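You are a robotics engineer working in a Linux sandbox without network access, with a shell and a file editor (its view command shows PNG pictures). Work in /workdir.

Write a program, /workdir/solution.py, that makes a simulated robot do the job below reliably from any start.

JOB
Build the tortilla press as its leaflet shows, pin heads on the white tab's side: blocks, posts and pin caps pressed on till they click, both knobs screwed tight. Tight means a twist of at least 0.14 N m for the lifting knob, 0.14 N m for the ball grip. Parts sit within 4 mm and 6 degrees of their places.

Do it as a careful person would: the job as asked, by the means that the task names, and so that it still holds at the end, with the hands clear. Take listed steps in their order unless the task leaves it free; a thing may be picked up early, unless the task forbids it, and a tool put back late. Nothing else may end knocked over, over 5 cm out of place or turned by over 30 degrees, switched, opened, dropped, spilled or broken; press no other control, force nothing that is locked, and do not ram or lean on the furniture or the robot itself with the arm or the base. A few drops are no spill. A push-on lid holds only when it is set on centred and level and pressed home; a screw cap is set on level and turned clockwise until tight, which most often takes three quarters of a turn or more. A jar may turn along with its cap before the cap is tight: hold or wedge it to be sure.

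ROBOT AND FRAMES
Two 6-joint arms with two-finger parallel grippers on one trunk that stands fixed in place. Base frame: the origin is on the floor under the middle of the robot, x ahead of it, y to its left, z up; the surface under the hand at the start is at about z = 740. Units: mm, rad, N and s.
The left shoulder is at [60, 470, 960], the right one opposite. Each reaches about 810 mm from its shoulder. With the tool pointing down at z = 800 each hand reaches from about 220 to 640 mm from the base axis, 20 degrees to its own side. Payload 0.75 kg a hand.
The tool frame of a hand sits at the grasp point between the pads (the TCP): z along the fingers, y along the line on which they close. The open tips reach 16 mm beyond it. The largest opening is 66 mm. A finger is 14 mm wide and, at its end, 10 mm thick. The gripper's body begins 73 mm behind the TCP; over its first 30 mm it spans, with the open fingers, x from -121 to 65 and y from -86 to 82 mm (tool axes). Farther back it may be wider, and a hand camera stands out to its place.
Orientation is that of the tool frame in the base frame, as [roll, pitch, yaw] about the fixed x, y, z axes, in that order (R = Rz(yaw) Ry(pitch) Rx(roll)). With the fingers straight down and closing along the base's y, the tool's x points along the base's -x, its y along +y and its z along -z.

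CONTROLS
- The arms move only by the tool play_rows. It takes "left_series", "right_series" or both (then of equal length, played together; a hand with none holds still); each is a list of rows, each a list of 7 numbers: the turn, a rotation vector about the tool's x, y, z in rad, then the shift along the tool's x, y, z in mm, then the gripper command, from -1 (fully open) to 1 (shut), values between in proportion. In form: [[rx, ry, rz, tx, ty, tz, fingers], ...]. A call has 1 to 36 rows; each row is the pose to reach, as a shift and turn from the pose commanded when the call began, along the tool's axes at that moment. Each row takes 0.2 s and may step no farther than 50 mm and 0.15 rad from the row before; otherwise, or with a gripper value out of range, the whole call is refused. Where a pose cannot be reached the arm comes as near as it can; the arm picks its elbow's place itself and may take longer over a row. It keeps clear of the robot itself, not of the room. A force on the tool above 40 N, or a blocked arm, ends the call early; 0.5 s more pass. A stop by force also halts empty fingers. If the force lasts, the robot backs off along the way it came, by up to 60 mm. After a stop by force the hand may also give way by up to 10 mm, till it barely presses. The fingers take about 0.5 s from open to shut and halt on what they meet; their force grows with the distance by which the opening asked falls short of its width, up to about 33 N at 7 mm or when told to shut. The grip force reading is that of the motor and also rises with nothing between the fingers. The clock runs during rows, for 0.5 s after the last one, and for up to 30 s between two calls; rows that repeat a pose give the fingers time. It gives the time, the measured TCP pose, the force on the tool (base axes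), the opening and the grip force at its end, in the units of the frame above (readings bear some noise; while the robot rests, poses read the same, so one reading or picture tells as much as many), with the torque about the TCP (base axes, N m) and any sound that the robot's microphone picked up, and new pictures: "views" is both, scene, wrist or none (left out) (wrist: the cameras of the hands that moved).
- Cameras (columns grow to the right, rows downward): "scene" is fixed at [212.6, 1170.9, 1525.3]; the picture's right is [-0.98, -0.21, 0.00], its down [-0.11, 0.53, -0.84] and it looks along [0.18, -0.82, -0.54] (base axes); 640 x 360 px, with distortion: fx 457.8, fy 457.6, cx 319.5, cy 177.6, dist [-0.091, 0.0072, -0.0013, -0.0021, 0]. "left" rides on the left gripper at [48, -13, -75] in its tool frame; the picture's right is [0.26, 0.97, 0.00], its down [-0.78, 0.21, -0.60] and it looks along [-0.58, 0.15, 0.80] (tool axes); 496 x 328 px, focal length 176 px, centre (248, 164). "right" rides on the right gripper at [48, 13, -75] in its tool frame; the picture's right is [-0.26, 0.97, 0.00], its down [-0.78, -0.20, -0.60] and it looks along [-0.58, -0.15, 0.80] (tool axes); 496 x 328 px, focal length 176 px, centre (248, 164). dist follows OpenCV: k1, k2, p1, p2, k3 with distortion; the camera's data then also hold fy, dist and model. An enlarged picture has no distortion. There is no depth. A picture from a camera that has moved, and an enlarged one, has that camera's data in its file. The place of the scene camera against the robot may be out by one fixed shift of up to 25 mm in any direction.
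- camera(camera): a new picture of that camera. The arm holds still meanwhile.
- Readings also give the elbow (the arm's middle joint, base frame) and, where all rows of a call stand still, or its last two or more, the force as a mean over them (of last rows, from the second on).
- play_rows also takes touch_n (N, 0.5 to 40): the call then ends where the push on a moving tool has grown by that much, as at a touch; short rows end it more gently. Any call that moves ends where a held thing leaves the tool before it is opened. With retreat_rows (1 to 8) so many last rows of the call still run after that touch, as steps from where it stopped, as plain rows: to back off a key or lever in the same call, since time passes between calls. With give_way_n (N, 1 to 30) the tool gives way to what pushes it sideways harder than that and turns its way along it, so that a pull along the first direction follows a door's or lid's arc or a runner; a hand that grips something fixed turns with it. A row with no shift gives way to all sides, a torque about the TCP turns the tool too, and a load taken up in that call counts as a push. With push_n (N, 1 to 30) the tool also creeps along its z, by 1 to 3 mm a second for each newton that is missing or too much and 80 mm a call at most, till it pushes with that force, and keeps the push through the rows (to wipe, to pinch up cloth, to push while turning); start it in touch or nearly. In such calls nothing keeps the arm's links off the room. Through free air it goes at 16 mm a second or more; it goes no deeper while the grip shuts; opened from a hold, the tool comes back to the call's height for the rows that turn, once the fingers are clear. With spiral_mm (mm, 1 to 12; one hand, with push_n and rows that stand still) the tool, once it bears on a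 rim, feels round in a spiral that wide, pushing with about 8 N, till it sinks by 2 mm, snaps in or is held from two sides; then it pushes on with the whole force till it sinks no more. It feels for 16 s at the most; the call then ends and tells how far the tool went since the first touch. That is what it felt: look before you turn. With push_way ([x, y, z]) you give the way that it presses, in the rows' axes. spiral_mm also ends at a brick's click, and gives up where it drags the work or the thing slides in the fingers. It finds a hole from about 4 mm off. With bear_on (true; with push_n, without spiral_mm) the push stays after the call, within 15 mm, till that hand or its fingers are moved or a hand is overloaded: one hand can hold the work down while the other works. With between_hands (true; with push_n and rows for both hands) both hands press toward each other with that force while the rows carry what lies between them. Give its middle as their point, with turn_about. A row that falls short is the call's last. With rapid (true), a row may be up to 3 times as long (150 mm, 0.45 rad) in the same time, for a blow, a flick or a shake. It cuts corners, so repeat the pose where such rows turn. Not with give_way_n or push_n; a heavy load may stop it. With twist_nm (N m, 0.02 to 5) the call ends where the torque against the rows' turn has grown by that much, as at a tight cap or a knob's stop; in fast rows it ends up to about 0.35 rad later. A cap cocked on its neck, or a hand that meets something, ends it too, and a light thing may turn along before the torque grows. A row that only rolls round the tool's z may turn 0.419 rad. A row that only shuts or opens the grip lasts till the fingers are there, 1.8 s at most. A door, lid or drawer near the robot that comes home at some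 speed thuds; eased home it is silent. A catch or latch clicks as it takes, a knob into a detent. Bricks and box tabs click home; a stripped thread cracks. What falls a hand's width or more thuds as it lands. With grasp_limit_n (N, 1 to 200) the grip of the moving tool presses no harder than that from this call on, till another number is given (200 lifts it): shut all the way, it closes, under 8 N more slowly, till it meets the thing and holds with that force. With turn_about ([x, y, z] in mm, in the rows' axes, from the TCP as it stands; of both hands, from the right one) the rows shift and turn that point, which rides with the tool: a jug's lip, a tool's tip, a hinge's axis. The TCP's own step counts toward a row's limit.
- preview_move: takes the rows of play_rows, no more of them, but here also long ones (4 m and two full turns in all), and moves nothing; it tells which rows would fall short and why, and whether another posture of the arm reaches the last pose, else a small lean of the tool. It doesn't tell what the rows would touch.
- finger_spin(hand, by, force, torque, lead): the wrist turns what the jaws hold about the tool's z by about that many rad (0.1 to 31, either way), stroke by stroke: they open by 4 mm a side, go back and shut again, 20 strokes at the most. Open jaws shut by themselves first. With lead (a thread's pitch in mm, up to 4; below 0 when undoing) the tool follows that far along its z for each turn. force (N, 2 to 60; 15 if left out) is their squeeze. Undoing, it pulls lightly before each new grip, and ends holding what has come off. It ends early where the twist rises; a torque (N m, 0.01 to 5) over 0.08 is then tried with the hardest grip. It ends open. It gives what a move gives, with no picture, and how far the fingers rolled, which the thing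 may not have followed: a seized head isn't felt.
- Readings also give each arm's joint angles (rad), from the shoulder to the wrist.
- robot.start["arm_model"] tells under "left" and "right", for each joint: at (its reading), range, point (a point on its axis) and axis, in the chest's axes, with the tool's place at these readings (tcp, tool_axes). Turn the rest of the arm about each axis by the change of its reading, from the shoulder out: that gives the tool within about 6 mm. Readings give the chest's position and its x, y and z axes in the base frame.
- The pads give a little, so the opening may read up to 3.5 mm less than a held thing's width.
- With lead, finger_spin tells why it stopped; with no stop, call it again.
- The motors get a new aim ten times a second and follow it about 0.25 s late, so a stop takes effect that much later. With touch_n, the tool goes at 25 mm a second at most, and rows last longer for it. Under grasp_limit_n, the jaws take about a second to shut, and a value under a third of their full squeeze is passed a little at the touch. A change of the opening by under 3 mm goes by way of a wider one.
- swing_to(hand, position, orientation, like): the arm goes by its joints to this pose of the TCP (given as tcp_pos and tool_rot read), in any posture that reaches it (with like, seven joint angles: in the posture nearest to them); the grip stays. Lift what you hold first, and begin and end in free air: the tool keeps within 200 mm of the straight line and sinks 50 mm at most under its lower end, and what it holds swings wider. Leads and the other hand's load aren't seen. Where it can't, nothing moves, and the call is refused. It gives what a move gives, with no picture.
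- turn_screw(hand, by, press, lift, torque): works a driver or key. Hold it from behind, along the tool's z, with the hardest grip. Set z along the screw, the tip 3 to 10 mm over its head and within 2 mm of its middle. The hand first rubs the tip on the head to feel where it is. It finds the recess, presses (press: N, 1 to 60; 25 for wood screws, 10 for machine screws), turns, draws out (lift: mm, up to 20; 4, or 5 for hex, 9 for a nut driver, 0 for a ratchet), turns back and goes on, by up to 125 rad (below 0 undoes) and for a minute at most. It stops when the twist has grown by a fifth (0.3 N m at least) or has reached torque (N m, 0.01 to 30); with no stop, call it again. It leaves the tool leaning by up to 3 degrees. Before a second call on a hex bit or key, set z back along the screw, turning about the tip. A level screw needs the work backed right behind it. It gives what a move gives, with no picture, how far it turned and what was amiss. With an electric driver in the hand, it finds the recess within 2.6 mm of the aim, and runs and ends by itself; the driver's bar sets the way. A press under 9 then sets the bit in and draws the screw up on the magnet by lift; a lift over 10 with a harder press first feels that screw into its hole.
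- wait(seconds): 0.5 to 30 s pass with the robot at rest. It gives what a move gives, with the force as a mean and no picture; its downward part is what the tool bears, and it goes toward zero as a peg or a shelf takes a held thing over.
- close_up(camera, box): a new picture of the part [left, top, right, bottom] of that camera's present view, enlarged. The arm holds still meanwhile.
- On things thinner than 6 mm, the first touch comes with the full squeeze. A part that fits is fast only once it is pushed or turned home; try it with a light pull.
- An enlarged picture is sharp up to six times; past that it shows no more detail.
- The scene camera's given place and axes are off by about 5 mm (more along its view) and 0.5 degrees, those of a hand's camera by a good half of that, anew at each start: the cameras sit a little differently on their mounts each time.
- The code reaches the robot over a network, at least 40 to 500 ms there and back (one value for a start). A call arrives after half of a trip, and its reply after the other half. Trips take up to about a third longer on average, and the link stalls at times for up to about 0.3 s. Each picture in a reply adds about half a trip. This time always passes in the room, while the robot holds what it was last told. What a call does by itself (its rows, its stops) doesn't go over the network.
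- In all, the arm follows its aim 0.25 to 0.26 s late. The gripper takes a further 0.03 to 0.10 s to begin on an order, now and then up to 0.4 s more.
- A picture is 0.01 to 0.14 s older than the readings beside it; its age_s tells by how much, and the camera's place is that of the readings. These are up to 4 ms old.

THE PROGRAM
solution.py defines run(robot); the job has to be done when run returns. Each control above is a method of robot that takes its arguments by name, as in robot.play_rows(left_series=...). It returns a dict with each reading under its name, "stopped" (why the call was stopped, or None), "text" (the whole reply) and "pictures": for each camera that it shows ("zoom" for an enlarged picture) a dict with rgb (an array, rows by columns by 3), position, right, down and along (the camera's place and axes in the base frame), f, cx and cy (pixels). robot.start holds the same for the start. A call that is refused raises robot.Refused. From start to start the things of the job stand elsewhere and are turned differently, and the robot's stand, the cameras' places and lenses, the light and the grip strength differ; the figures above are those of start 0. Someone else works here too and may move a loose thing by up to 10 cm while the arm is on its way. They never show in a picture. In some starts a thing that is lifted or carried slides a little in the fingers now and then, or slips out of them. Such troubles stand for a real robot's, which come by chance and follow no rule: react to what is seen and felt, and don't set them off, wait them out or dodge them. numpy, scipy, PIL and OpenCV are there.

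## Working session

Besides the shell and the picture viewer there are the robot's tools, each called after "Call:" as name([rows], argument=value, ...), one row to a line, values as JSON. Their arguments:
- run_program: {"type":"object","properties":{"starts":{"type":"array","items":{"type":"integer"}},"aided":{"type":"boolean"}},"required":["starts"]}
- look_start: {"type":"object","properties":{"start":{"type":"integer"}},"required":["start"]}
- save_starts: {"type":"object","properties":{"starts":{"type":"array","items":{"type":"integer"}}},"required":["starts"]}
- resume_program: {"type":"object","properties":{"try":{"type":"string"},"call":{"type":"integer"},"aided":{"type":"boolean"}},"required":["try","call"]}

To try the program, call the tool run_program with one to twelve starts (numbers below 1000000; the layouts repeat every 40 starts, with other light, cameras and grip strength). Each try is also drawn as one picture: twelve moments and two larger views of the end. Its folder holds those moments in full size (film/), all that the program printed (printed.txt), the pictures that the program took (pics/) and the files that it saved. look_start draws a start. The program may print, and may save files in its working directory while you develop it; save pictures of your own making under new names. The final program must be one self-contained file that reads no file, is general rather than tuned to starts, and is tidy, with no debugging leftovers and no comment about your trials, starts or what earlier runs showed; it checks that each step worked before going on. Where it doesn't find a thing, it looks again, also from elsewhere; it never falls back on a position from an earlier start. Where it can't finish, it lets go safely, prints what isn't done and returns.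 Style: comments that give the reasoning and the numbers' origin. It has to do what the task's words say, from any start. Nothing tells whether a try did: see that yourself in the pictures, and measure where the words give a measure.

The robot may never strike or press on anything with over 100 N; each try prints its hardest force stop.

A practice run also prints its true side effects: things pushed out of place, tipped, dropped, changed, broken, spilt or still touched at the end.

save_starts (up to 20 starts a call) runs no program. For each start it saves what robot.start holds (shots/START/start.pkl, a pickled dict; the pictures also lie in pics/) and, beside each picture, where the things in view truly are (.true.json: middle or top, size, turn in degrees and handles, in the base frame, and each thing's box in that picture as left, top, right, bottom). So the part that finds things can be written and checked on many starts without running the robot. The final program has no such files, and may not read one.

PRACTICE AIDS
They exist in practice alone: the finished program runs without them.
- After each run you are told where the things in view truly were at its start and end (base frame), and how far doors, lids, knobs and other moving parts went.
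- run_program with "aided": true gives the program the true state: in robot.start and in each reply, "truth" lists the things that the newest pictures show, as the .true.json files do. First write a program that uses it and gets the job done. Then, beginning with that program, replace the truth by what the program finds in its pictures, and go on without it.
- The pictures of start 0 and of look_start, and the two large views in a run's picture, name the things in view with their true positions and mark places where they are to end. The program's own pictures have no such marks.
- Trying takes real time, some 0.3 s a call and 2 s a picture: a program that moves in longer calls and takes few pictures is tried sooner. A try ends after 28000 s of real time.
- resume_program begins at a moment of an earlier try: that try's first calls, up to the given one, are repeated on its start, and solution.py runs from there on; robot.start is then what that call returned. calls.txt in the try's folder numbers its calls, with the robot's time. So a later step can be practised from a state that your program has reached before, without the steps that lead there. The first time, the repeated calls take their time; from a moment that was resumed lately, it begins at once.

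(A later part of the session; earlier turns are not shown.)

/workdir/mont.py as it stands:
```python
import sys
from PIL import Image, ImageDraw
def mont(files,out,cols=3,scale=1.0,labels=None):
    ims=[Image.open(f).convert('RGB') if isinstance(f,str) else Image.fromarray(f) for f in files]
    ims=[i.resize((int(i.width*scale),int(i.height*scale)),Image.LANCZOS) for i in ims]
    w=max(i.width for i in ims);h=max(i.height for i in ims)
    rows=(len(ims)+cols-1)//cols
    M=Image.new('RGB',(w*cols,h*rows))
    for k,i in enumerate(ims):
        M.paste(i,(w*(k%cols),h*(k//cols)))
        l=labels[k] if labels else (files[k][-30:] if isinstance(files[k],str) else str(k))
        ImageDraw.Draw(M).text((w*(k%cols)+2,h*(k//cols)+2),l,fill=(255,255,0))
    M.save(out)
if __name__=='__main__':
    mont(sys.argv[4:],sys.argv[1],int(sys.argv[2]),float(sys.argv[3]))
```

```bash
cd /workdir; mkdir -p dev; cat > dev/ex.py <<'E'
"""exploration helpers"""
import numpy as np, pickle, time
from scipy.spatial.transform import Rotation as Rot
np.set_printoptions(precision=3,suppress=True,linewidth=200)
def rv(v): return Rot.from_rotvec(v).as_matrix()
def logR(R): return Rot.from_matrix(R).as_rotvec()
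def Rx(a): return rv([a,0,0])
def Ry(a): return rv([0,a,0])
def Rz(a): return rv([0,0,a])
DOWN=np.diag([-1.,1,-1])
def T(R=np.eye(3),p=(0,0,0)):
    M=np.eye(4);M[:3,:3]=R;M[:3,3]=p;return M
def inv(M): return T(M[:3,:3].T,-M[:3,:3].T@M[:3,3])
def pose(r,h): return T(Rot.from_euler('xyz',r[h+'_tool_rot']).as_matrix(),r[h+'_tcp_pos'])
def campose(p): 
    R=np.array([p['right'],p['down'],p['along']]).T
    u,_,vt=np.linalg.svd(R)
    return T(u@vt,p['position'])
J=[0,1,3,4,5,6]
class Kin:
    def __init__(s,start,h):
        m=start['arm_model'][h]; c=np.array(start['chest position']); 
        s.at=np.array(m['at'])[J]; s.pt=np.array(m['point'])[J]+c; s.ax=np.array(m['axis'])[J]; s.ax/=np.linalg.norm(s.ax,axis=1)[:,None]
        s.range=np.array(m['range'])[J]
        R=np.array(m['tool_axes']).T; u,_,vt=np.linalg.svd(R)
        s.M=T(u@vt,np.array(m['tcp'])+c)
    def fk(s,q,full=False):
        A=np.eye(4); ax=[];pt=[];As=[]
        for j in range(6):
            ax.append(A[:3,:3]@s.ax[j]); pt.append(A[:3,:3]@s.pt[j]+A[:3,3])
            R=rv(s.ax[j]*(q[j]-s.at[j])); A=A@T(R,s.pt[j]-R@s.pt[j]); As.append(A)
        M=A@s.M
        if not full: return M
        ax=np.array(ax);pt=np.array(pt)
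        return M,np.vstack([np.cross(ax,M[:3,3]-pt).T,ax.T]),ax,pt,As
    def ik(s,M,q):
        q=np.array(q,float)
        for i in range(40):
            F,Jm=s.fk(q,True)[:2]
            e=np.r_[M[:3,3]-F[:3,3],logR(M[:3,:3]@F[:3,:3].T)*200]; Jm=Jm.copy();Jm[3:]*=200
            d=np.linalg.solve(Jm.T@Jm+1e-1*np.eye(6),Jm.T@e)
            q+=d*min(1,0.4/max(1e-9,abs(d).max()))
            if abs(d).max()<1e-6:break
        return q
class Ex:
    def __init__(s,robot):
        s.r=robot; s.last=robot.start; s.cmd={}; s.grip={'left':-1,'right':-1}; s.log=[]
        s.kin={h:Kin(robot.start,h) for h in ('left','right')} if 'arm_model' in robot.start else None
    def rec(s,r,what):
        if 'clock' in r: s.last=r
        s.log.append(dict(what=what,cmd={k:v.copy() for k,v in s.cmd.items()},r={k:v for k,v in r.items() if k!='text'}))
    def save(s): pickle.dump(dict(start={k:v for k,v in s.r.start.items()},log=s.log),open('log.pkl','wb'))
    def swing(s,h,M):
        r=s.r.swing_to(hand=h,position=list(map(float,M[:3,3])),orientation=list(map(float,Rot.from_matrix(M[:3,:3]).as_euler('xyz'))))
        s.cmd[h]=M.copy(); s.rec(r,'swing '+h); return r
    def rows(s,h,Ms,grip=None,**k):
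        if grip is not None: s.grip[h]=grip
        rows=[]
        for M in Ms:
            D=inv(s.cmd[h])@M; rows.append([float(x) for x in (*logR(D[:3,:3]),*D[:3,3],s.grip[h])])
        r=s.r.play_rows(**{h+'_series':rows},**k); s.cmd[h]=Ms[-1].copy(); s.rec(r,'rows '+h)
        if r['stopped']: print('STOPPED',r['stopped'])
        return r
    def move(s,h,M,step=30,hold=1,**k):
        A=s.cmd[h]; w=logR(A[:3,:3].T@M[:3,:3]); d=M[:3,3]-A[:3,3]
        n=max(1,int(np.ceil(max(np.linalg.norm(w)/0.13,np.linalg.norm(d)/step))))
        return s.rows(h,[T(A[:3,:3]@rv(w*i/n),A[:3,3]+d*i/n) for i in range(1,n+1)]+[M]*hold,**k)
    def mount(s,h):
        return inv(pose(s.r.start,h))@campose(s.r.start['pictures'][h])
    def cam(s,h): return pose(s.last,h)@s.mount(h)
    def pic(s,h,tag=''):
        r=s.r.camera(camera=h); s.rec(r,'pic '+h+' '+tag); return r['pictures'][h]
    def zoom(s,h,pt,z,tag=''):
        p=s.r.start['pictures'][h]; H,W=p['rgb'].shape[:2]
        C=s.cam(h) if h!='scene' else campose(p)
        x=(inv(C)@np.r_[pt,1])[:3]; u=p['cx']+p['f']*x[0]/x[2]; v=p['cy']+p['f']*x[1]/x[2]
        w,hh=W/z/2,H/z/2; u=np.clip(u,w,W-w); v=np.clip(v,hh,H-hh)
        r=s.r.close_up(camera=h,box=[float(u-w),float(v-hh),float(u+w),float(v+hh)]); s.rec(r,'zoom '+h+' '+tag); return r['pictures']['zoom']
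    def things(s,name):
        return [t for t in s.truth if t['name']==name]
E
cat > solution.py <<'E'
import sys; sys.path.insert(0,'/workdir/dev')
from ex import *
def run(robot):
    e=Ex(robot)
    print(e.mount('left'),e.mount('right'))
    e.swing('left',T(DOWN,[380,330,1000]))
    e.swing('right',T(DOWN,[380,-200,1000]))
    def look(h,pt,off,R,zs,tag):
        try: e.move(h,T(R@DOWN,np.array(pt)+off))
        except robot.Refused as x: print(x); return
        print(tag,pose(e.last,h)[:3,3],e.last['stopped'])
        for z in zs: e.zoom(h,pt,z,tag)
    I=np.eye(3)
    # base from above
    look('left',[401,105,760],[95,0,130],I,[1,1.5],'base')
    e.zoom('left',[401,200,760],4,'dowelsL'); e.zoom('left',[401,10,760],4,'dowelsR'); e.zoom('left',[335,105,760],4,'notch')
    look('left',[401,105,760],[-10,0,100],I,[1,1.3],'base2')
    look('left',[401,200,760],[0,0,50],I,[1,2.5],'dowelsL2')
    look('left',[541,111,760],[60,0,110],I,[1.3],'lever')
    e.zoom('left',[565,205,760],5,'leverL'); e.zoom('left',[517,15,750],5,'leverR')
    look('left',[520,375,750],[40,0,110],I,[1.5],'disc')
    e.zoom('left',[440,375,750],5,'tab')
    look('left',[460,375,750],[0,0,60],Rz(1.2),[1,3],'disc2')
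    look('left',[347,388,760],[80,0,130],I,[1.5],'plate')
    look('left',[347,388,760],[-40,0,90],I,[1.3],'plate2')
    e.zoom('left',[347,460,750],4,'tongue');e.zoom('left',[300,340,765],6,'stud')
    look('right',[525,-110,760],[50,0,110],I,[2],'rest')
    look('right',[525,-110,760],[-20,0,70],I,[1.5],'rest2')
    e.zoom('right',[525,-140,757],5,'caps'); e.zoom('right',[565,-70,757],5,'tips')
    look('right',[525,-110,760],[0,-30,70],Rz(1.4),[1.5],'rest3')
    e.zoom('right',[525,-140,757],5,'caps2')
    look('right',[532,-211,760],[-20,0,60],I,[4],'ball')
    look('right',[411,-67,790],[0,0,70],Rz(-0.9),[2],'post')
    e.zoom('right',[387,-126,750],5,'knob');
    look('right',[383,-176,760],[0,0,70],Rz(1.2),[3],'block')
    e.move('right',T(DOWN,[380,-200,900])); e.pic('right','open'); e.move('right',T(DOWN,[380,-200,900]),grip=0,hold=4); e.pic('right','half');print(e.last['right_finger_gap']); e.move('right',T(DOWN,[380,-200,900]),grip=1,hold=4); e.pic('right','shut');print(e.last['right_finger_gap'])
    e.save()
E
```

```text
(no output)
```

Call:
run_program(starts=[1], aided=true)

```text
start 1: the program ran to its end; ended at 45 s after 52 calls; force stops 0; side effects: none; picture: runs/006_start1/film.png
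truly, at the start (base frame, mm): press base middle [401.0, 105.0, 756.0], turned -91.0 degrees; pressing disc middle [520.0, 375.0, 751.0], turned -91.0 degrees; top plate middle [347.0, 388.0, 759.0], turned -86.0 degrees; press lever middle [541.0, 111.0, 756.0], turned -104.0 degrees; long pin middle [529.0, -60.0, 758.0], turned 90.0 degrees; short pin middle [518.0, -94.0, 758.0], turned 90.0 degrees; hinge block middle [669.0, -144.0, 753.0], turned -136.0 degrees; hinge block middle [383.0, -176.0, 753.0], turned -19.0 degrees; lever post middle [411.0, -67.0, 773.0], turned 36.0 degrees; lever post middle [320.0, -92.0, 773.0], turned 16.0 degrees; pin cap middle [525.0, -127.0, 757.0], turned 90.0 degrees; pin cap middle [525.0, -161.0, 757.0], turned 90.0 degrees; lifting knob middle [387.0, -126.0, 750.0], turned 28.0 degrees; ball grip middle [532.0, -211.0, 759.0], turned -7.0 degrees; pin rest middle [525.0, -110.0, 748.0], turned -90.0 degrees; tortilla press leaflet middle [776.0, 173.0, 873.0], turned -87.0 degrees
truly, at the end (base frame, mm): press base middle [401.0, 105.0, 756.0], turned -91.0 degrees; pressing disc middle [520.0, 375.0, 751.0], turned -91.0 degrees; top plate middle [347.0, 388.0, 759.0], turned -86.0 degrees; press lever middle [541.0, 111.0, 756.0], turned -104.0 degrees; long pin middle [529.0, -60.0, 758.0], turned 90.0 degrees; short pin middle [518.0, -94.0, 758.0], turned 90.0 degrees; hinge block middle [669.0, -144.0, 753.0], turned -136.0 degrees; hinge block middle [383.0, -176.0, 753.0], turned -19.0 degrees; lever post middle [411.0, -67.0, 773.0], turned 36.0 degrees; lever post middle [320.0, -92.0, 773.0], turned 16.0 degrees; pin cap middle [525.0, -127.0, 757.0], turned 90.0 degrees; pin cap middle [525.0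, -161.0, 757.0], turned 90.0 degrees; lifting knob middle [387.0, -126.0, 750.0], turned 28.0 degrees; ball grip middle [532.0, -211.0, 759.0], turned -7.0 degrees; sieve disc middle [350.0, 585.0, 751.0], turned 90.0 degrees; pin rest middle [525.0, -110.0, 748.0], turned -90.0 degrees
[[  0.258  -0.774  -0.578  47.505]
 [  0.966   0.208   0.153 -12.573]
 [  0.002  -0.598   0.802 -74.98 ]
 [  0.      0.      0.      1.   ]] [[ -0.255  -0.775  -0.578  48.551]
 [  0.967  -0.204  -0.153  12.53 ]
 [  0.001  -0.598   0.801 -74.633]
 [  0.      0.      0.      1.   ]]
base [494.5 108.2 882.9] None
base2 [388.1 108.7 842.3] None
dowelsL2 [396.9 201.9 797.3] None
lever [548.8 131.8 842.6] None
disc [509.1 398.  831.2] None
disc2 [408.8 399.  786.2] None
plate [378.3 408.8 868.2] None
plate2 [258.6 410.7 832.4] None
rest [ 537.4 -126.1  881.2] None
rest2 [ 467.5 -127.2  831.8] None
rest3 [ 485.7 -159.   831.3] None
ball [ 473.1 -229.2  824.8] None
post [375.  -87.1 872.9] None
block [ 345.8 -193.1  839.6] None
33.1
0.1
```

```bash
cd /workdir; ls runs/006_start1/pics/*.png | wc -l; P=runs/006_start1/pics; python3 mont.py v/a.png 4 1 $(ls $P/*_zoom.png | head -16);  python3 mont.py v/b.png 4 1 $(ls $P/*_zoom.png | tail -n +17) $(ls $P/*_right.png | tail -3)
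```

```text
36
```

View /workdir/v/a.png

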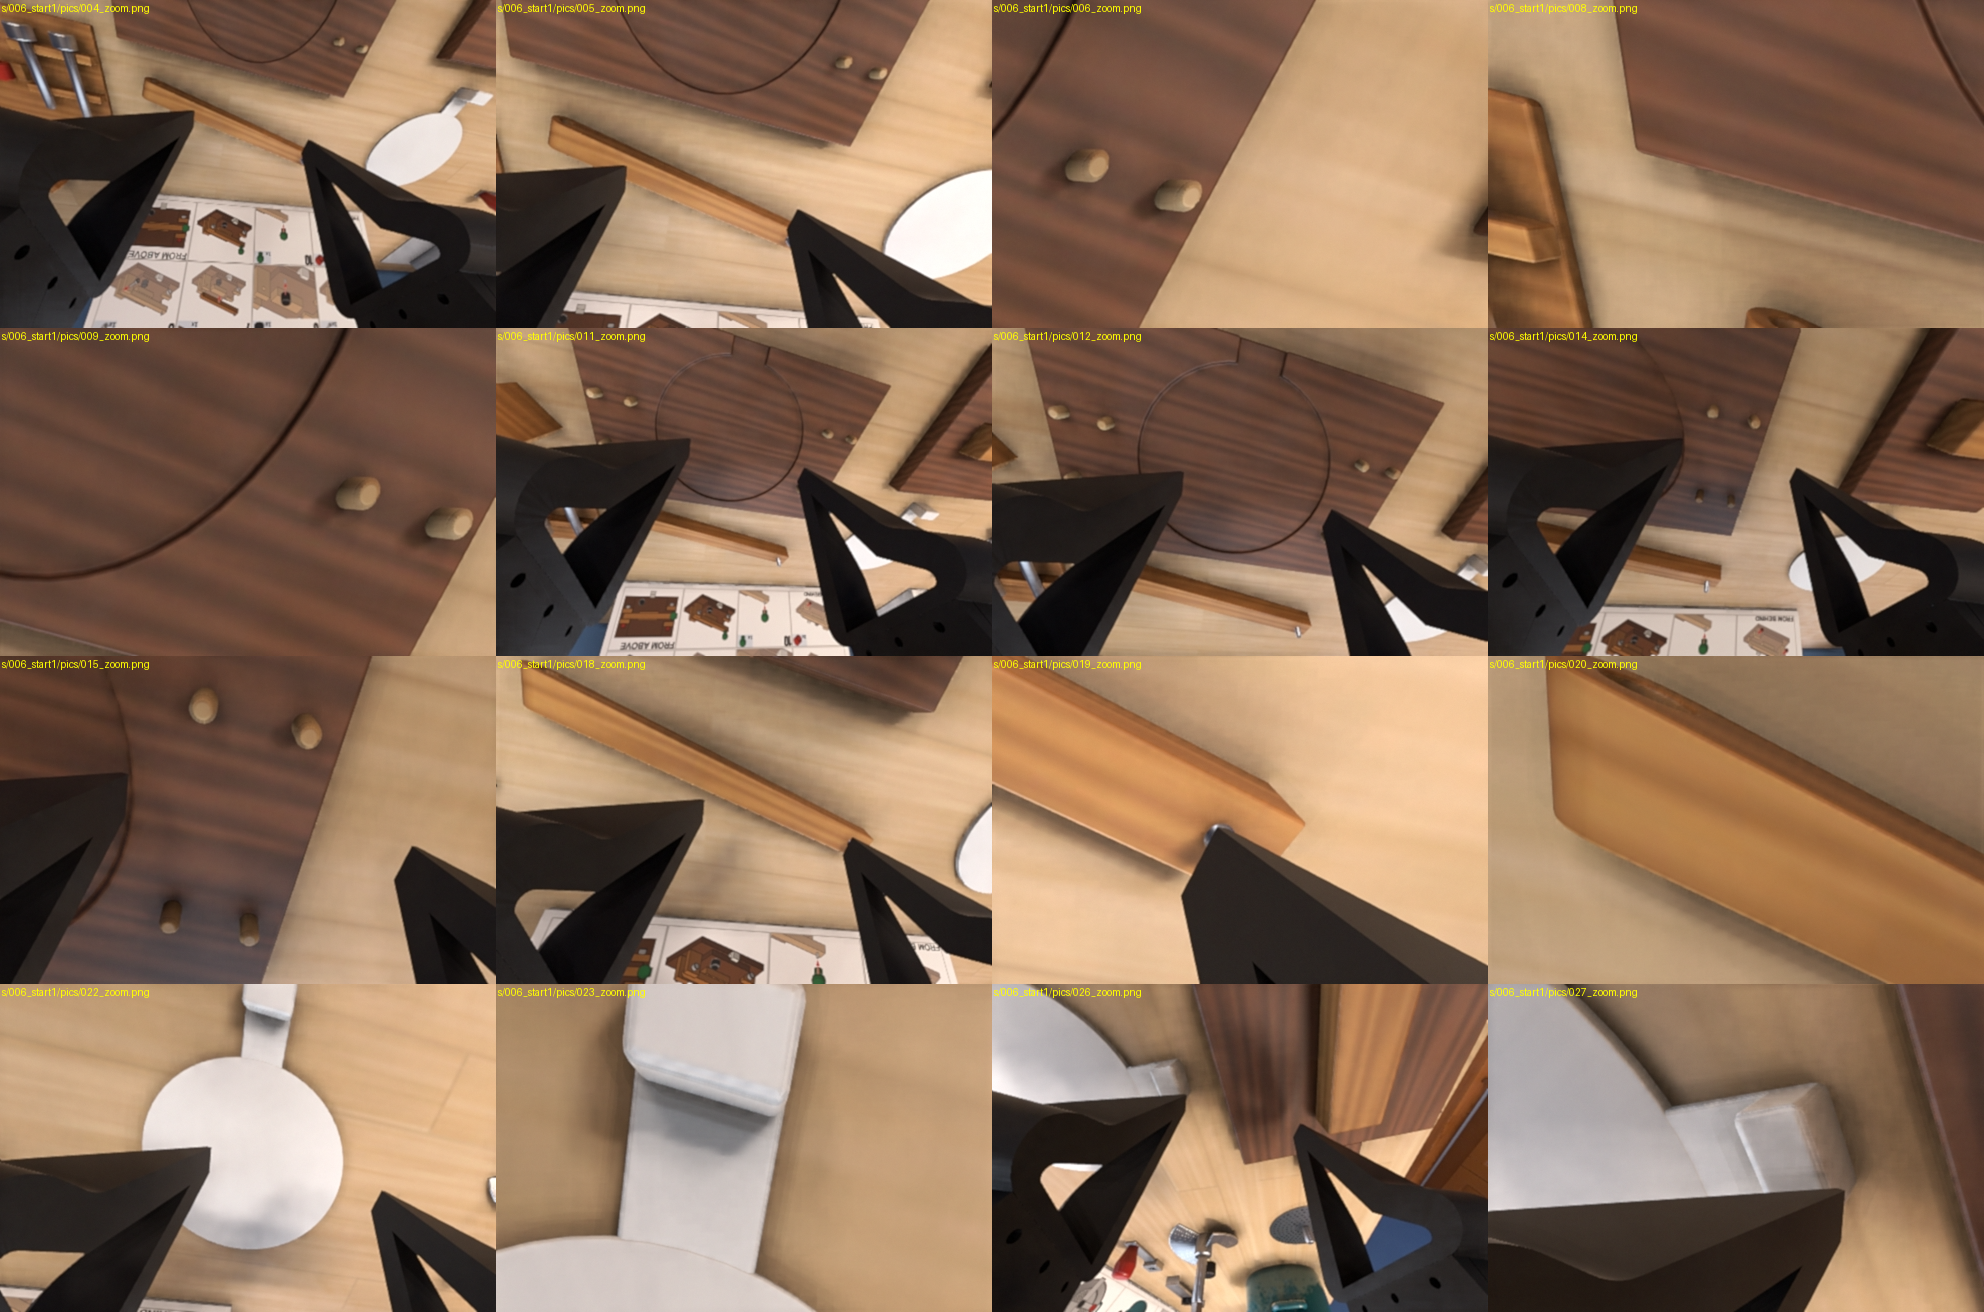

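View /workdir/v/b.png

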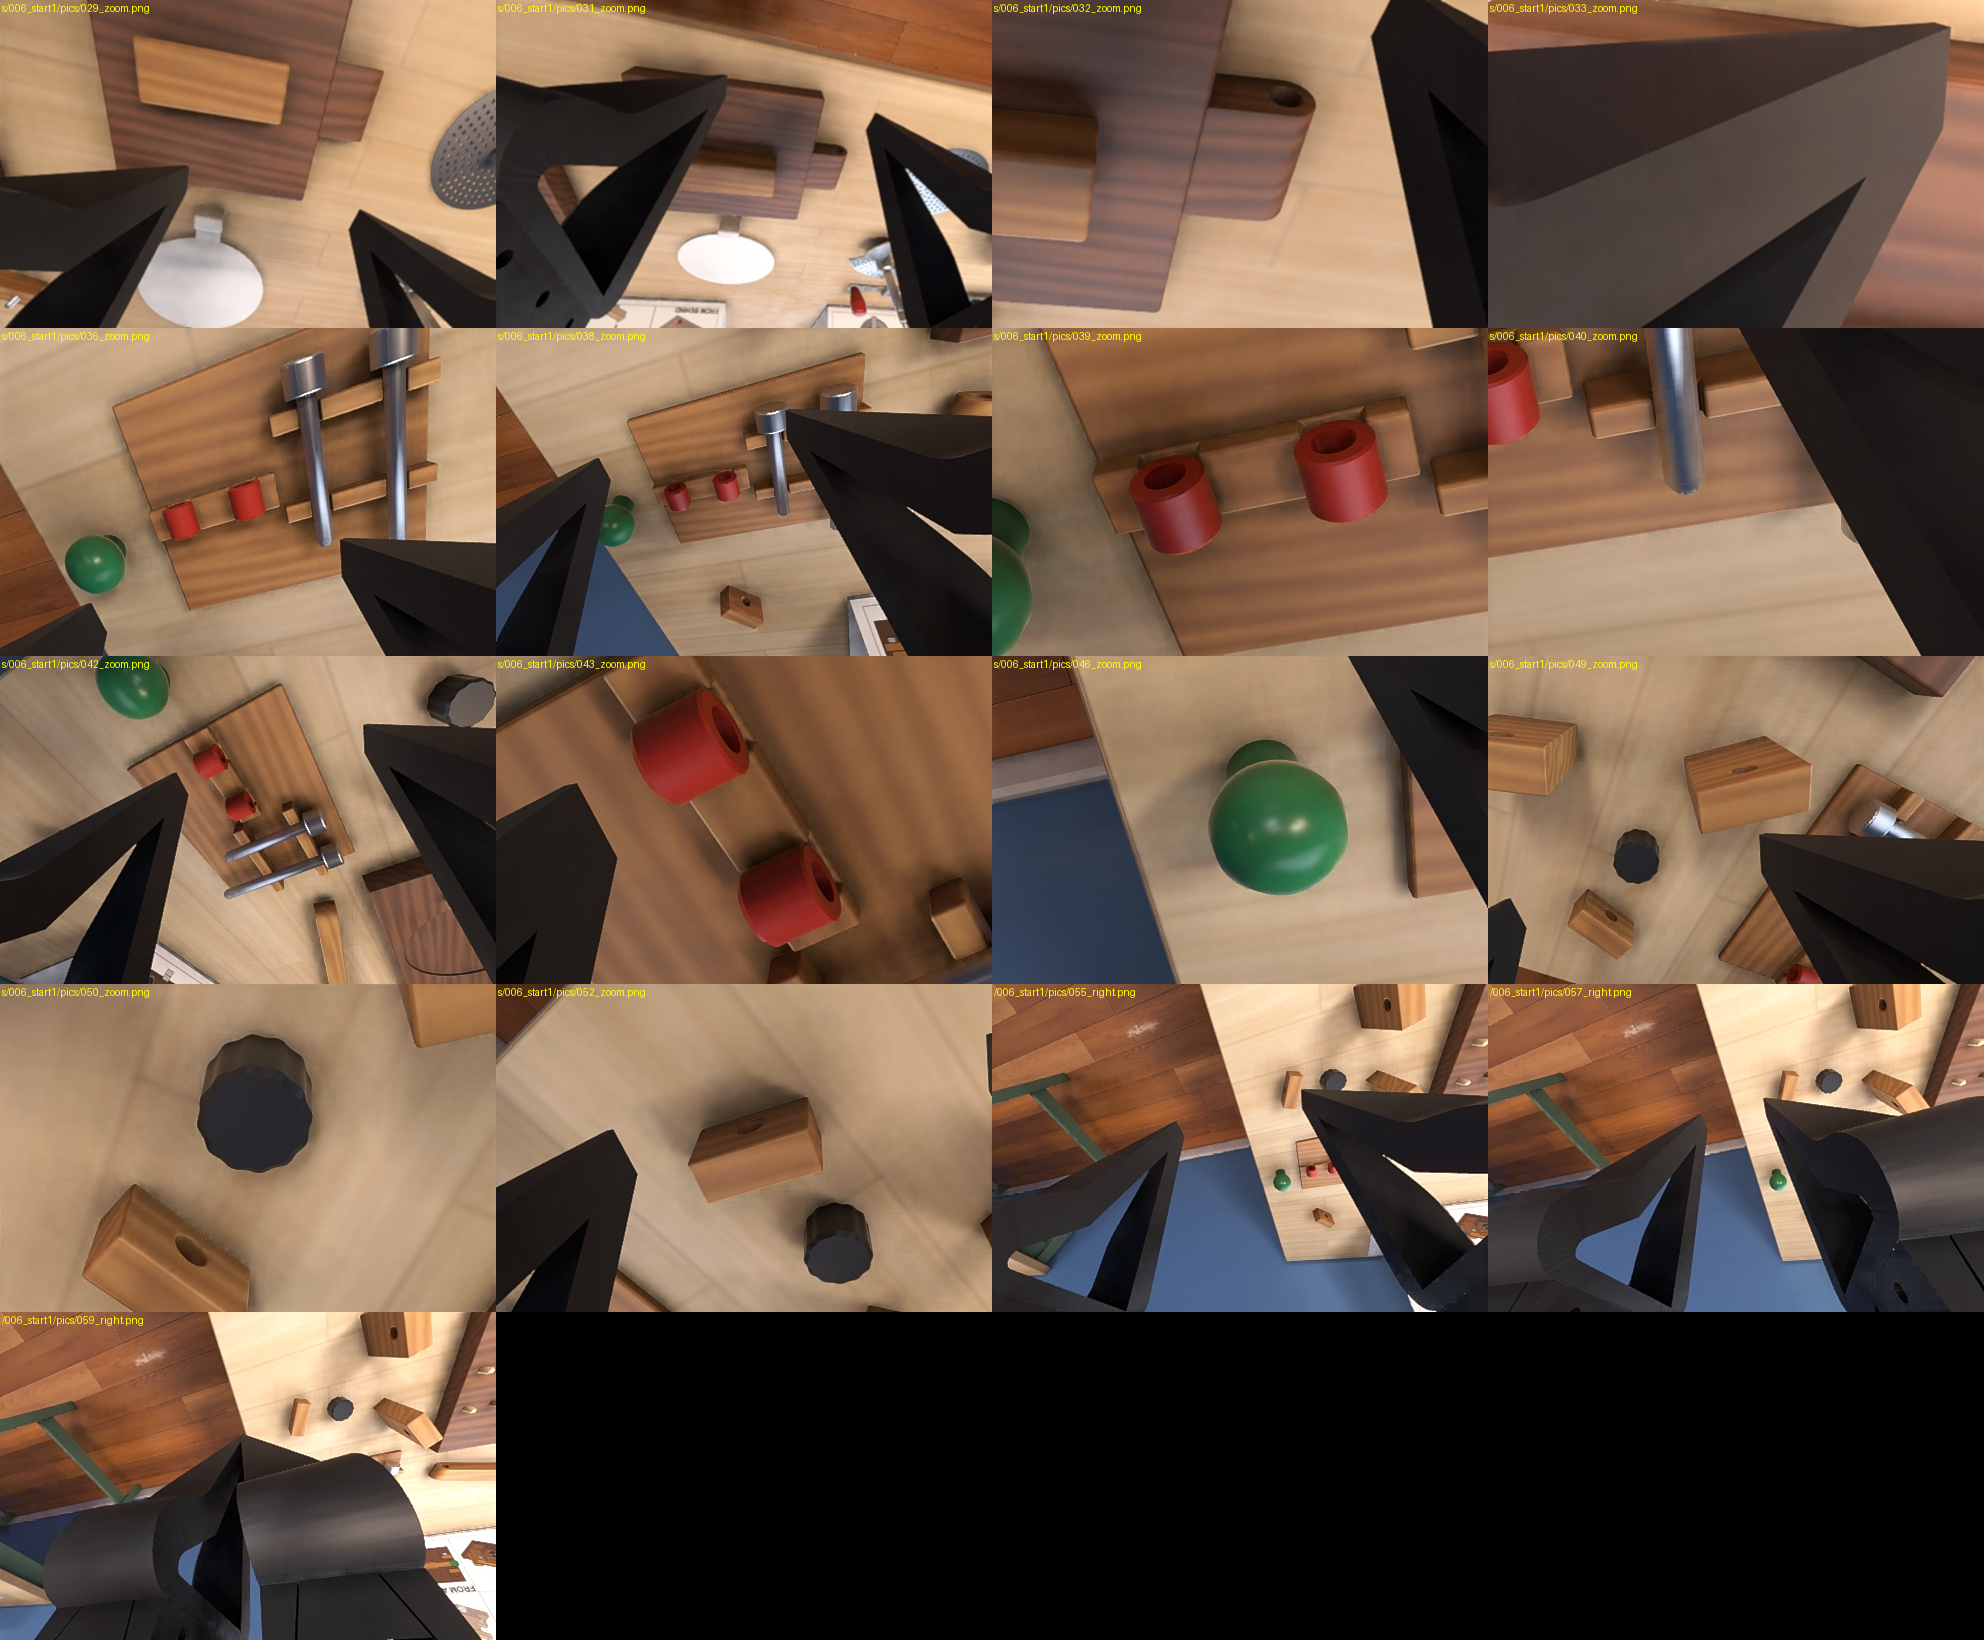

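```bash
cd /workdir; python3 - <<'E'
from PIL import Image
import numpy as np
from mont import mont
P='runs/006_start1/pics/'
a=[np.array(Image.open(P+'050_zoom.png').crop((70,180,270,328)).resize((600,444),Image.NEAREST)),
np.array(Image.open(P+'015_zoom.png').crop((170,10,370,158)).resize((600,444),Image.NEAREST)),
np.array(Image.open(P+'055_right.png').crop((280,0,480,148)).resize((600,444),Image.NEAREST))]
mont(a,'v/a.png',3)
E
python3 mont.py v/b.png 4 0.75 $(for i in 0 2 3 4 5 6 7 8 9 10 11 12 13 14 15 16; do echo shots/$i/pics/000_left.png; done)
```

```text
(no output)
```

View /workdir/v/a.png

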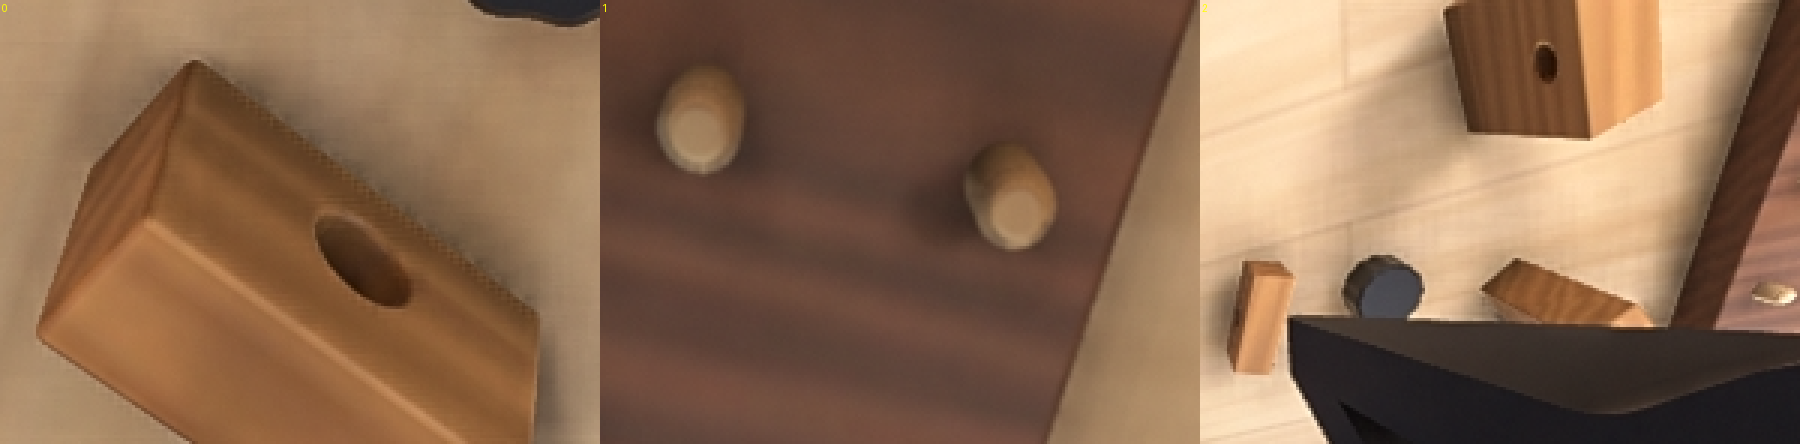

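View /workdir/v/b.png

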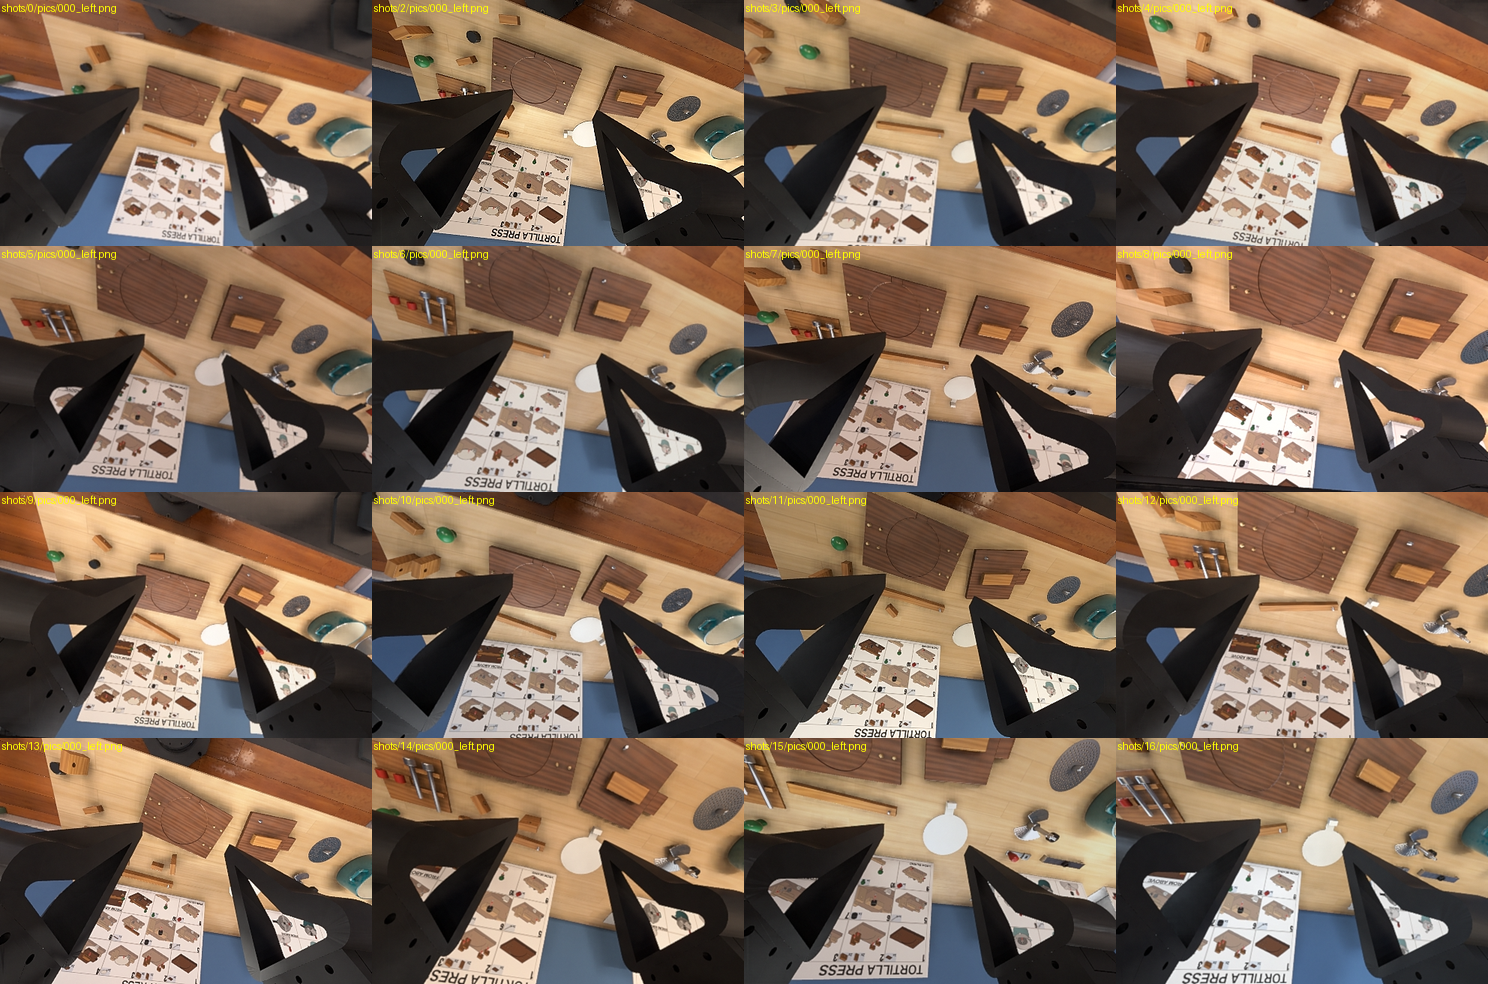

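```bash
cd /workdir; mkdir -p src; cat > src/a_geom.py <<'E'
import itertools

import cv2
import numpy as np
from scipy.spatial import ConvexHull

# ----------------------------------------------------------------------------------------------
# Poses: 4 x 4 matrices, in mm and rad
# ----------------------------------------------------------------------------------------------
X, Y, Z = np.eye(3)
DEG = np.pi / 180


def unit(v):
    v = np.asarray(v, float)
    return v / np.maximum(np.linalg.norm(v, axis=-1, keepdims=True), 1e-12)


def rot(vector):
    return cv2.Rodrigues(np.asarray(vector, float))[0]


def rotvec(R):
    w = np.array([R[2, 1] - R[1, 2], R[0, 2] - R[2, 0], R[1, 0] - R[0, 1]]) / 2
    sin, cos = np.linalg.norm(w), (np.trace(R[:3, :3]) - 1) / 2
    if cos < -0.99:
        return cv2.Rodrigues(np.ascontiguousarray(R[:3, :3]))[0].ravel()
    return w * (np.arctan2(sin, cos) / sin if sin > 1e-9 else 1.0)


def frame(R=None, p=(0, 0, 0)):
    T = np.eye(4)
    if R is not None:
        T[:3, :3] = R
    T[:3, 3] = p
    return T


def shift(x=0.0, y=0.0, z=0.0):
    return frame(None, (x, y, z))


def turn(vector):
    return frame(rot(vector))


def inv(T):
    return frame(T[:3, :3].T, -T[:3, :3].T @ T[:3, 3])


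def apply(T, points):
    return np.asarray(points, float) @ T[:3, :3].T + T[:3, 3]


def moved(T, vector):
    """T shifted along the axes of the frame that it is given in."""
    return frame(T[:3, :3], T[:3, 3] + vector)


def square(R):
    u, _, vt = np.linalg.svd(np.asarray(R, float))
    return u @ vt


def between(A, B, share):
    return frame(A[:3, :3] @ rot(share * rotvec(A[:3, :3].T @ B[:3, :3])),
                 A[:3, 3] + share * (B[:3, 3] - A[:3, 3]))


def difference(A, B):
    """Shift and turn that take A to B, along the outer axes."""
    return np.r_[B[:3, 3] - A[:3, 3], rotvec(B[:3, :3] @ A[:3, :3].T)]


def wrap(angle, period=2 * np.pi):
    return (angle + period / 2) % period - period / 2


def yaw_of(T):
    return np.arctan2(T[1, 0] - T[0, 1], T[0, 0] + T[1, 1])


# ----------------------------------------------------------------------------------------------
# Shapes: unions of convex pieces, with extra lines for holes and recesses
# ----------------------------------------------------------------------------------------------
class Piece:
    """The convex hull of some corners, grown by a radius that rounds its edges."""

    def __init__(self, corners, radius=0.0, colour=None, creases=True):
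        corners = np.asarray(corners, float)
        hull = ConvexHull(corners)
        normals = hull.equations[:, :3]
        edges = []
        for face, (triangle, neighbours) in enumerate(zip(hull.simplices, hull.neighbors)):
            for k, other in enumerate(neighbours):
                if other > face and normals[face] @ normals[other] < 0.99999:
                    edges.append((triangle[k - 1], triangle[k - 2], face, other))
        a, b, first, second = np.array(edges).T
        self.corners, self.radius, self.colour = corners[hull.vertices], radius, colour
        self.starts, self.ends = corners[a], corners[b]
        self.first, self.second = normals[first], normals[second]
        self.sharp = creases & (np.sum(self.first * self.second, 1) < 0.5)
        planes = np.unique(hull.equations.round(5) + 0.0, axis=0)
        self.normals, self.offsets = planes[:, :3], radius - planes[:, 3]
        self.middle = (corners.min(0) + corners.max(0)) / 2
        self.reach = np.linalg.norm(corners - self.middle, axis=1).max() + radius

    def distance(self, points):
        """Distance outside the piece (a lower bound beside its edges), negative inside."""
        return (points @ self.normals.T - self.offsets).max(-1)

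    def hides(self, points, eye, grow):
        """Whether the line of sight from each point to the eye runs through the piece."""
        room = self.offsets + grow - points @ self.normals.T
        rate = (eye - points) @ self.normals.T
        with np.errstate(divide="ignore", invalid="ignore"):
            at = room / rate
        enters = np.where(rate < 0, at, 0).max(1).clip(0)
        leaves = np.where(rate >= 0, at, 1).min(1).clip(None, 1)
        return enters < leaves


def box(x, y, z, radius=0.0, colour=None, creases=True):
    spans = [(low + radius, high - radius) for low, high in (x, y, z)]
    return Piece(list(itertools.product(*spans)), radius, colour, creases)


def ring(radius, count=32, first=0.0, last=2 * np.pi):
    angles = np.linspace(first, last, count + 1)
    return radius * np.c_[np.cos(angles), np.sin(angles), np.zeros(count + 1)]


def lathe(profile, place=np.eye(4), colour=None, sides=24, radius=0.0, creases=True):
    """A body of revolution about the z of place, from (radius, z) pairs."""
    # 1.006: a polygon of 24 sides is on average that much narrower than its circle.
    corners = np.vstack([ring(1.006 * r, sides)[:-1] + z * Z for r, z in profile])
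    return Piece(apply(place, corners), radius, colour, creases)


class Shape:
    def __init__(self, pieces, lines=()):
        """lines: (points of a polyline, normal of the face that it is drawn on)."""
        self.pieces, self.lines = list(pieces), list(lines)
        self.corners = np.vstack([piece.corners for piece in self.pieces])
        self.middle = (self.corners.min(0) + self.corners.max(0)) / 2
        self.reach = np.linalg.norm(self.corners - self.middle, axis=1).max()

    def distance(self, points):
        return np.min([piece.distance(points) for piece in self.pieces], 0)

    def hides(self, points, eye, grow):
        hidden = np.zeros(len(points), bool)
        ways = unit(points - eye)
        for piece in self.pieces:
            near = np.linalg.norm(np.cross(ways, piece.middle - eye), axis=1) < piece.reach + grow + 1
            near &= ~hidden
            if near.any():
                hidden[near] = piece.hides(points[near], eye, grow)
        return hidden

    def edges(self, eye):
        """The edges that face an eye: starts, ends, the way out of the outline (0 for an inner
        edge) and the index of the piece (-1 for a drawn line)."""
        found = []
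        for index, piece in enumerate(self.pieces):
            sight = eye - piece.starts
            a, b = np.sum(piece.first * sight, 1), np.sum(piece.second * sight, 1)
            outline = (a > 0) != (b > 0)
            # An inner edge beside a face seen at a grazing angle merges with the outline.
            inner = piece.sharp & (np.minimum(a, b) > 0.1 * np.linalg.norm(sight, axis=1))
            take = outline | inner
            starts, ends = piece.starts[take], piece.ends[take]
            mean = unit(piece.first[take] + piece.second[take])
            out = unit(np.cross(ends - starts, sight[take]))
            out *= np.where(np.sum(out * mean, 1) < 0, -1, 1)[:, None] * outline[take, None]
            lift = piece.radius * np.where(outline[take, None], out, mean)
            found.append((starts + lift, ends + lift, out, np.full(len(out), index)))
        for points, normal in self.lines:
            if unit(eye - points[0]) @ normal > 0.15:
                count = len(points) - 1
                found.append((points[:-1], points[1:], np.zeros((count, 3)), np.full(count, -1)))
        return [np.concatenate(column) for column in zip(*found)]
E
cat > dev/load.py <<'E'
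"""Loads the source sections into one namespace, as the built program has them."""
import glob,os
def source(upto='z'):
    return '\n\n'.join(open(f).read() for f in sorted(glob.glob('/workdir/src/*.py')) if os.path.basename(f)[0]<=upto)
def load(ns,upto='z'):
    for f in sorted(glob.glob('/workdir/src/*.py')):
        if os.path.basename(f)[0]<=upto: exec(compile(open(f).read(),f,'exec'),ns)
E
python3 - <<'E'
# first rough dimensions of the base by hand-picked points
import sys; sys.path.insert(0,'dev')
import json,numpy as np,cv2
from PIL import Image
P='runs/006_start1/pics/'
im=Image.open(P+'011_zoom.png').resize((1488,984),Image.BICUBIC).crop((150,0,1350,620)); im.save('v/a.png')
print(json.load(open(P+'011_zoom.json')))
E
```

```text
{'position': [342.5, 94.5, 918.0], 'right': [-0.2523, 0.9671, 0.0314], 'down': [0.7919, 0.1878, 0.5811], 'along': [0.5561, 0.1716, -0.8132], 'f': 175.8, 'cx': 248.0, 'cy': 164.0, 'age_s': 0.03}
```

```bash
cd /workdir; cat > solution.py <<'E'
import sys; sys.path.insert(0,'/workdir/dev')
from ex import *
def run(robot):
    e=Ex(robot)
    e.swing('left',T(DOWN,[300,330,1050]))
    e.swing('right',T(DOWN,[300,-300,1050]))
    rng=np.random.default_rng(1)
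    B=np.array([t for t in robot.start['truth'] if t['name']=='press base'][0]['centre'])
    for h,n in (('left',22),('right',12)):
        k=e.kin[h]; q=np.array(e.last[h+'_joint angles'])[J]; mt=e.mount(h); cnt=0
        for it in range(5000):
            if cnt>=n: break
            R=Rz(rng.uniform(-1.7,1.7))@rv([*rng.uniform(-.6,.6,2),0])@DOWN
            ray=np.array([rng.uniform(-.5,.5),-0.6,1]); ray/=np.linalg.norm(ray)
            d=rng.uniform(230,330)
            p=B-R@(mt[:3,:3]@ray*d+mt[:3,3])
            M=T(R,p)
            if p[2]<860 or p[0]>560 or p[0]<220 or (R@mt[:3,:3]@ray)[2]>-0.6: continue
            q2=k.ik(M,q)
            if np.linalg.norm(k.fk(q2)[:3,3]-p)>0.1 or q2[2]<0.45 or abs(q2[3])>1.3 or q2[4]<0.3 or q2[4]>2.0 or abs(q2[5])>2.8 or q2[1]>1.15: continue
            if np.linalg.norm(logR(e.cmd[h][:3,:3].T@R))>2.0: continue
            try: r=e.move(h,M,hold=2)
            except robot.Refused as x: print(x); continue
            cnt+=1; q=np.array(r[h+'_joint angles'])[J]
            print(h,p,pose(r,h)[:3,3]-p,q2-q,r['stopped'])
            e.zoom(h,B,d/200,'base')
        e.move(h,T(DOWN,[300,330 if h=='left' else -300,1050]))
    e.save()
E
```

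```text
(no output)
```

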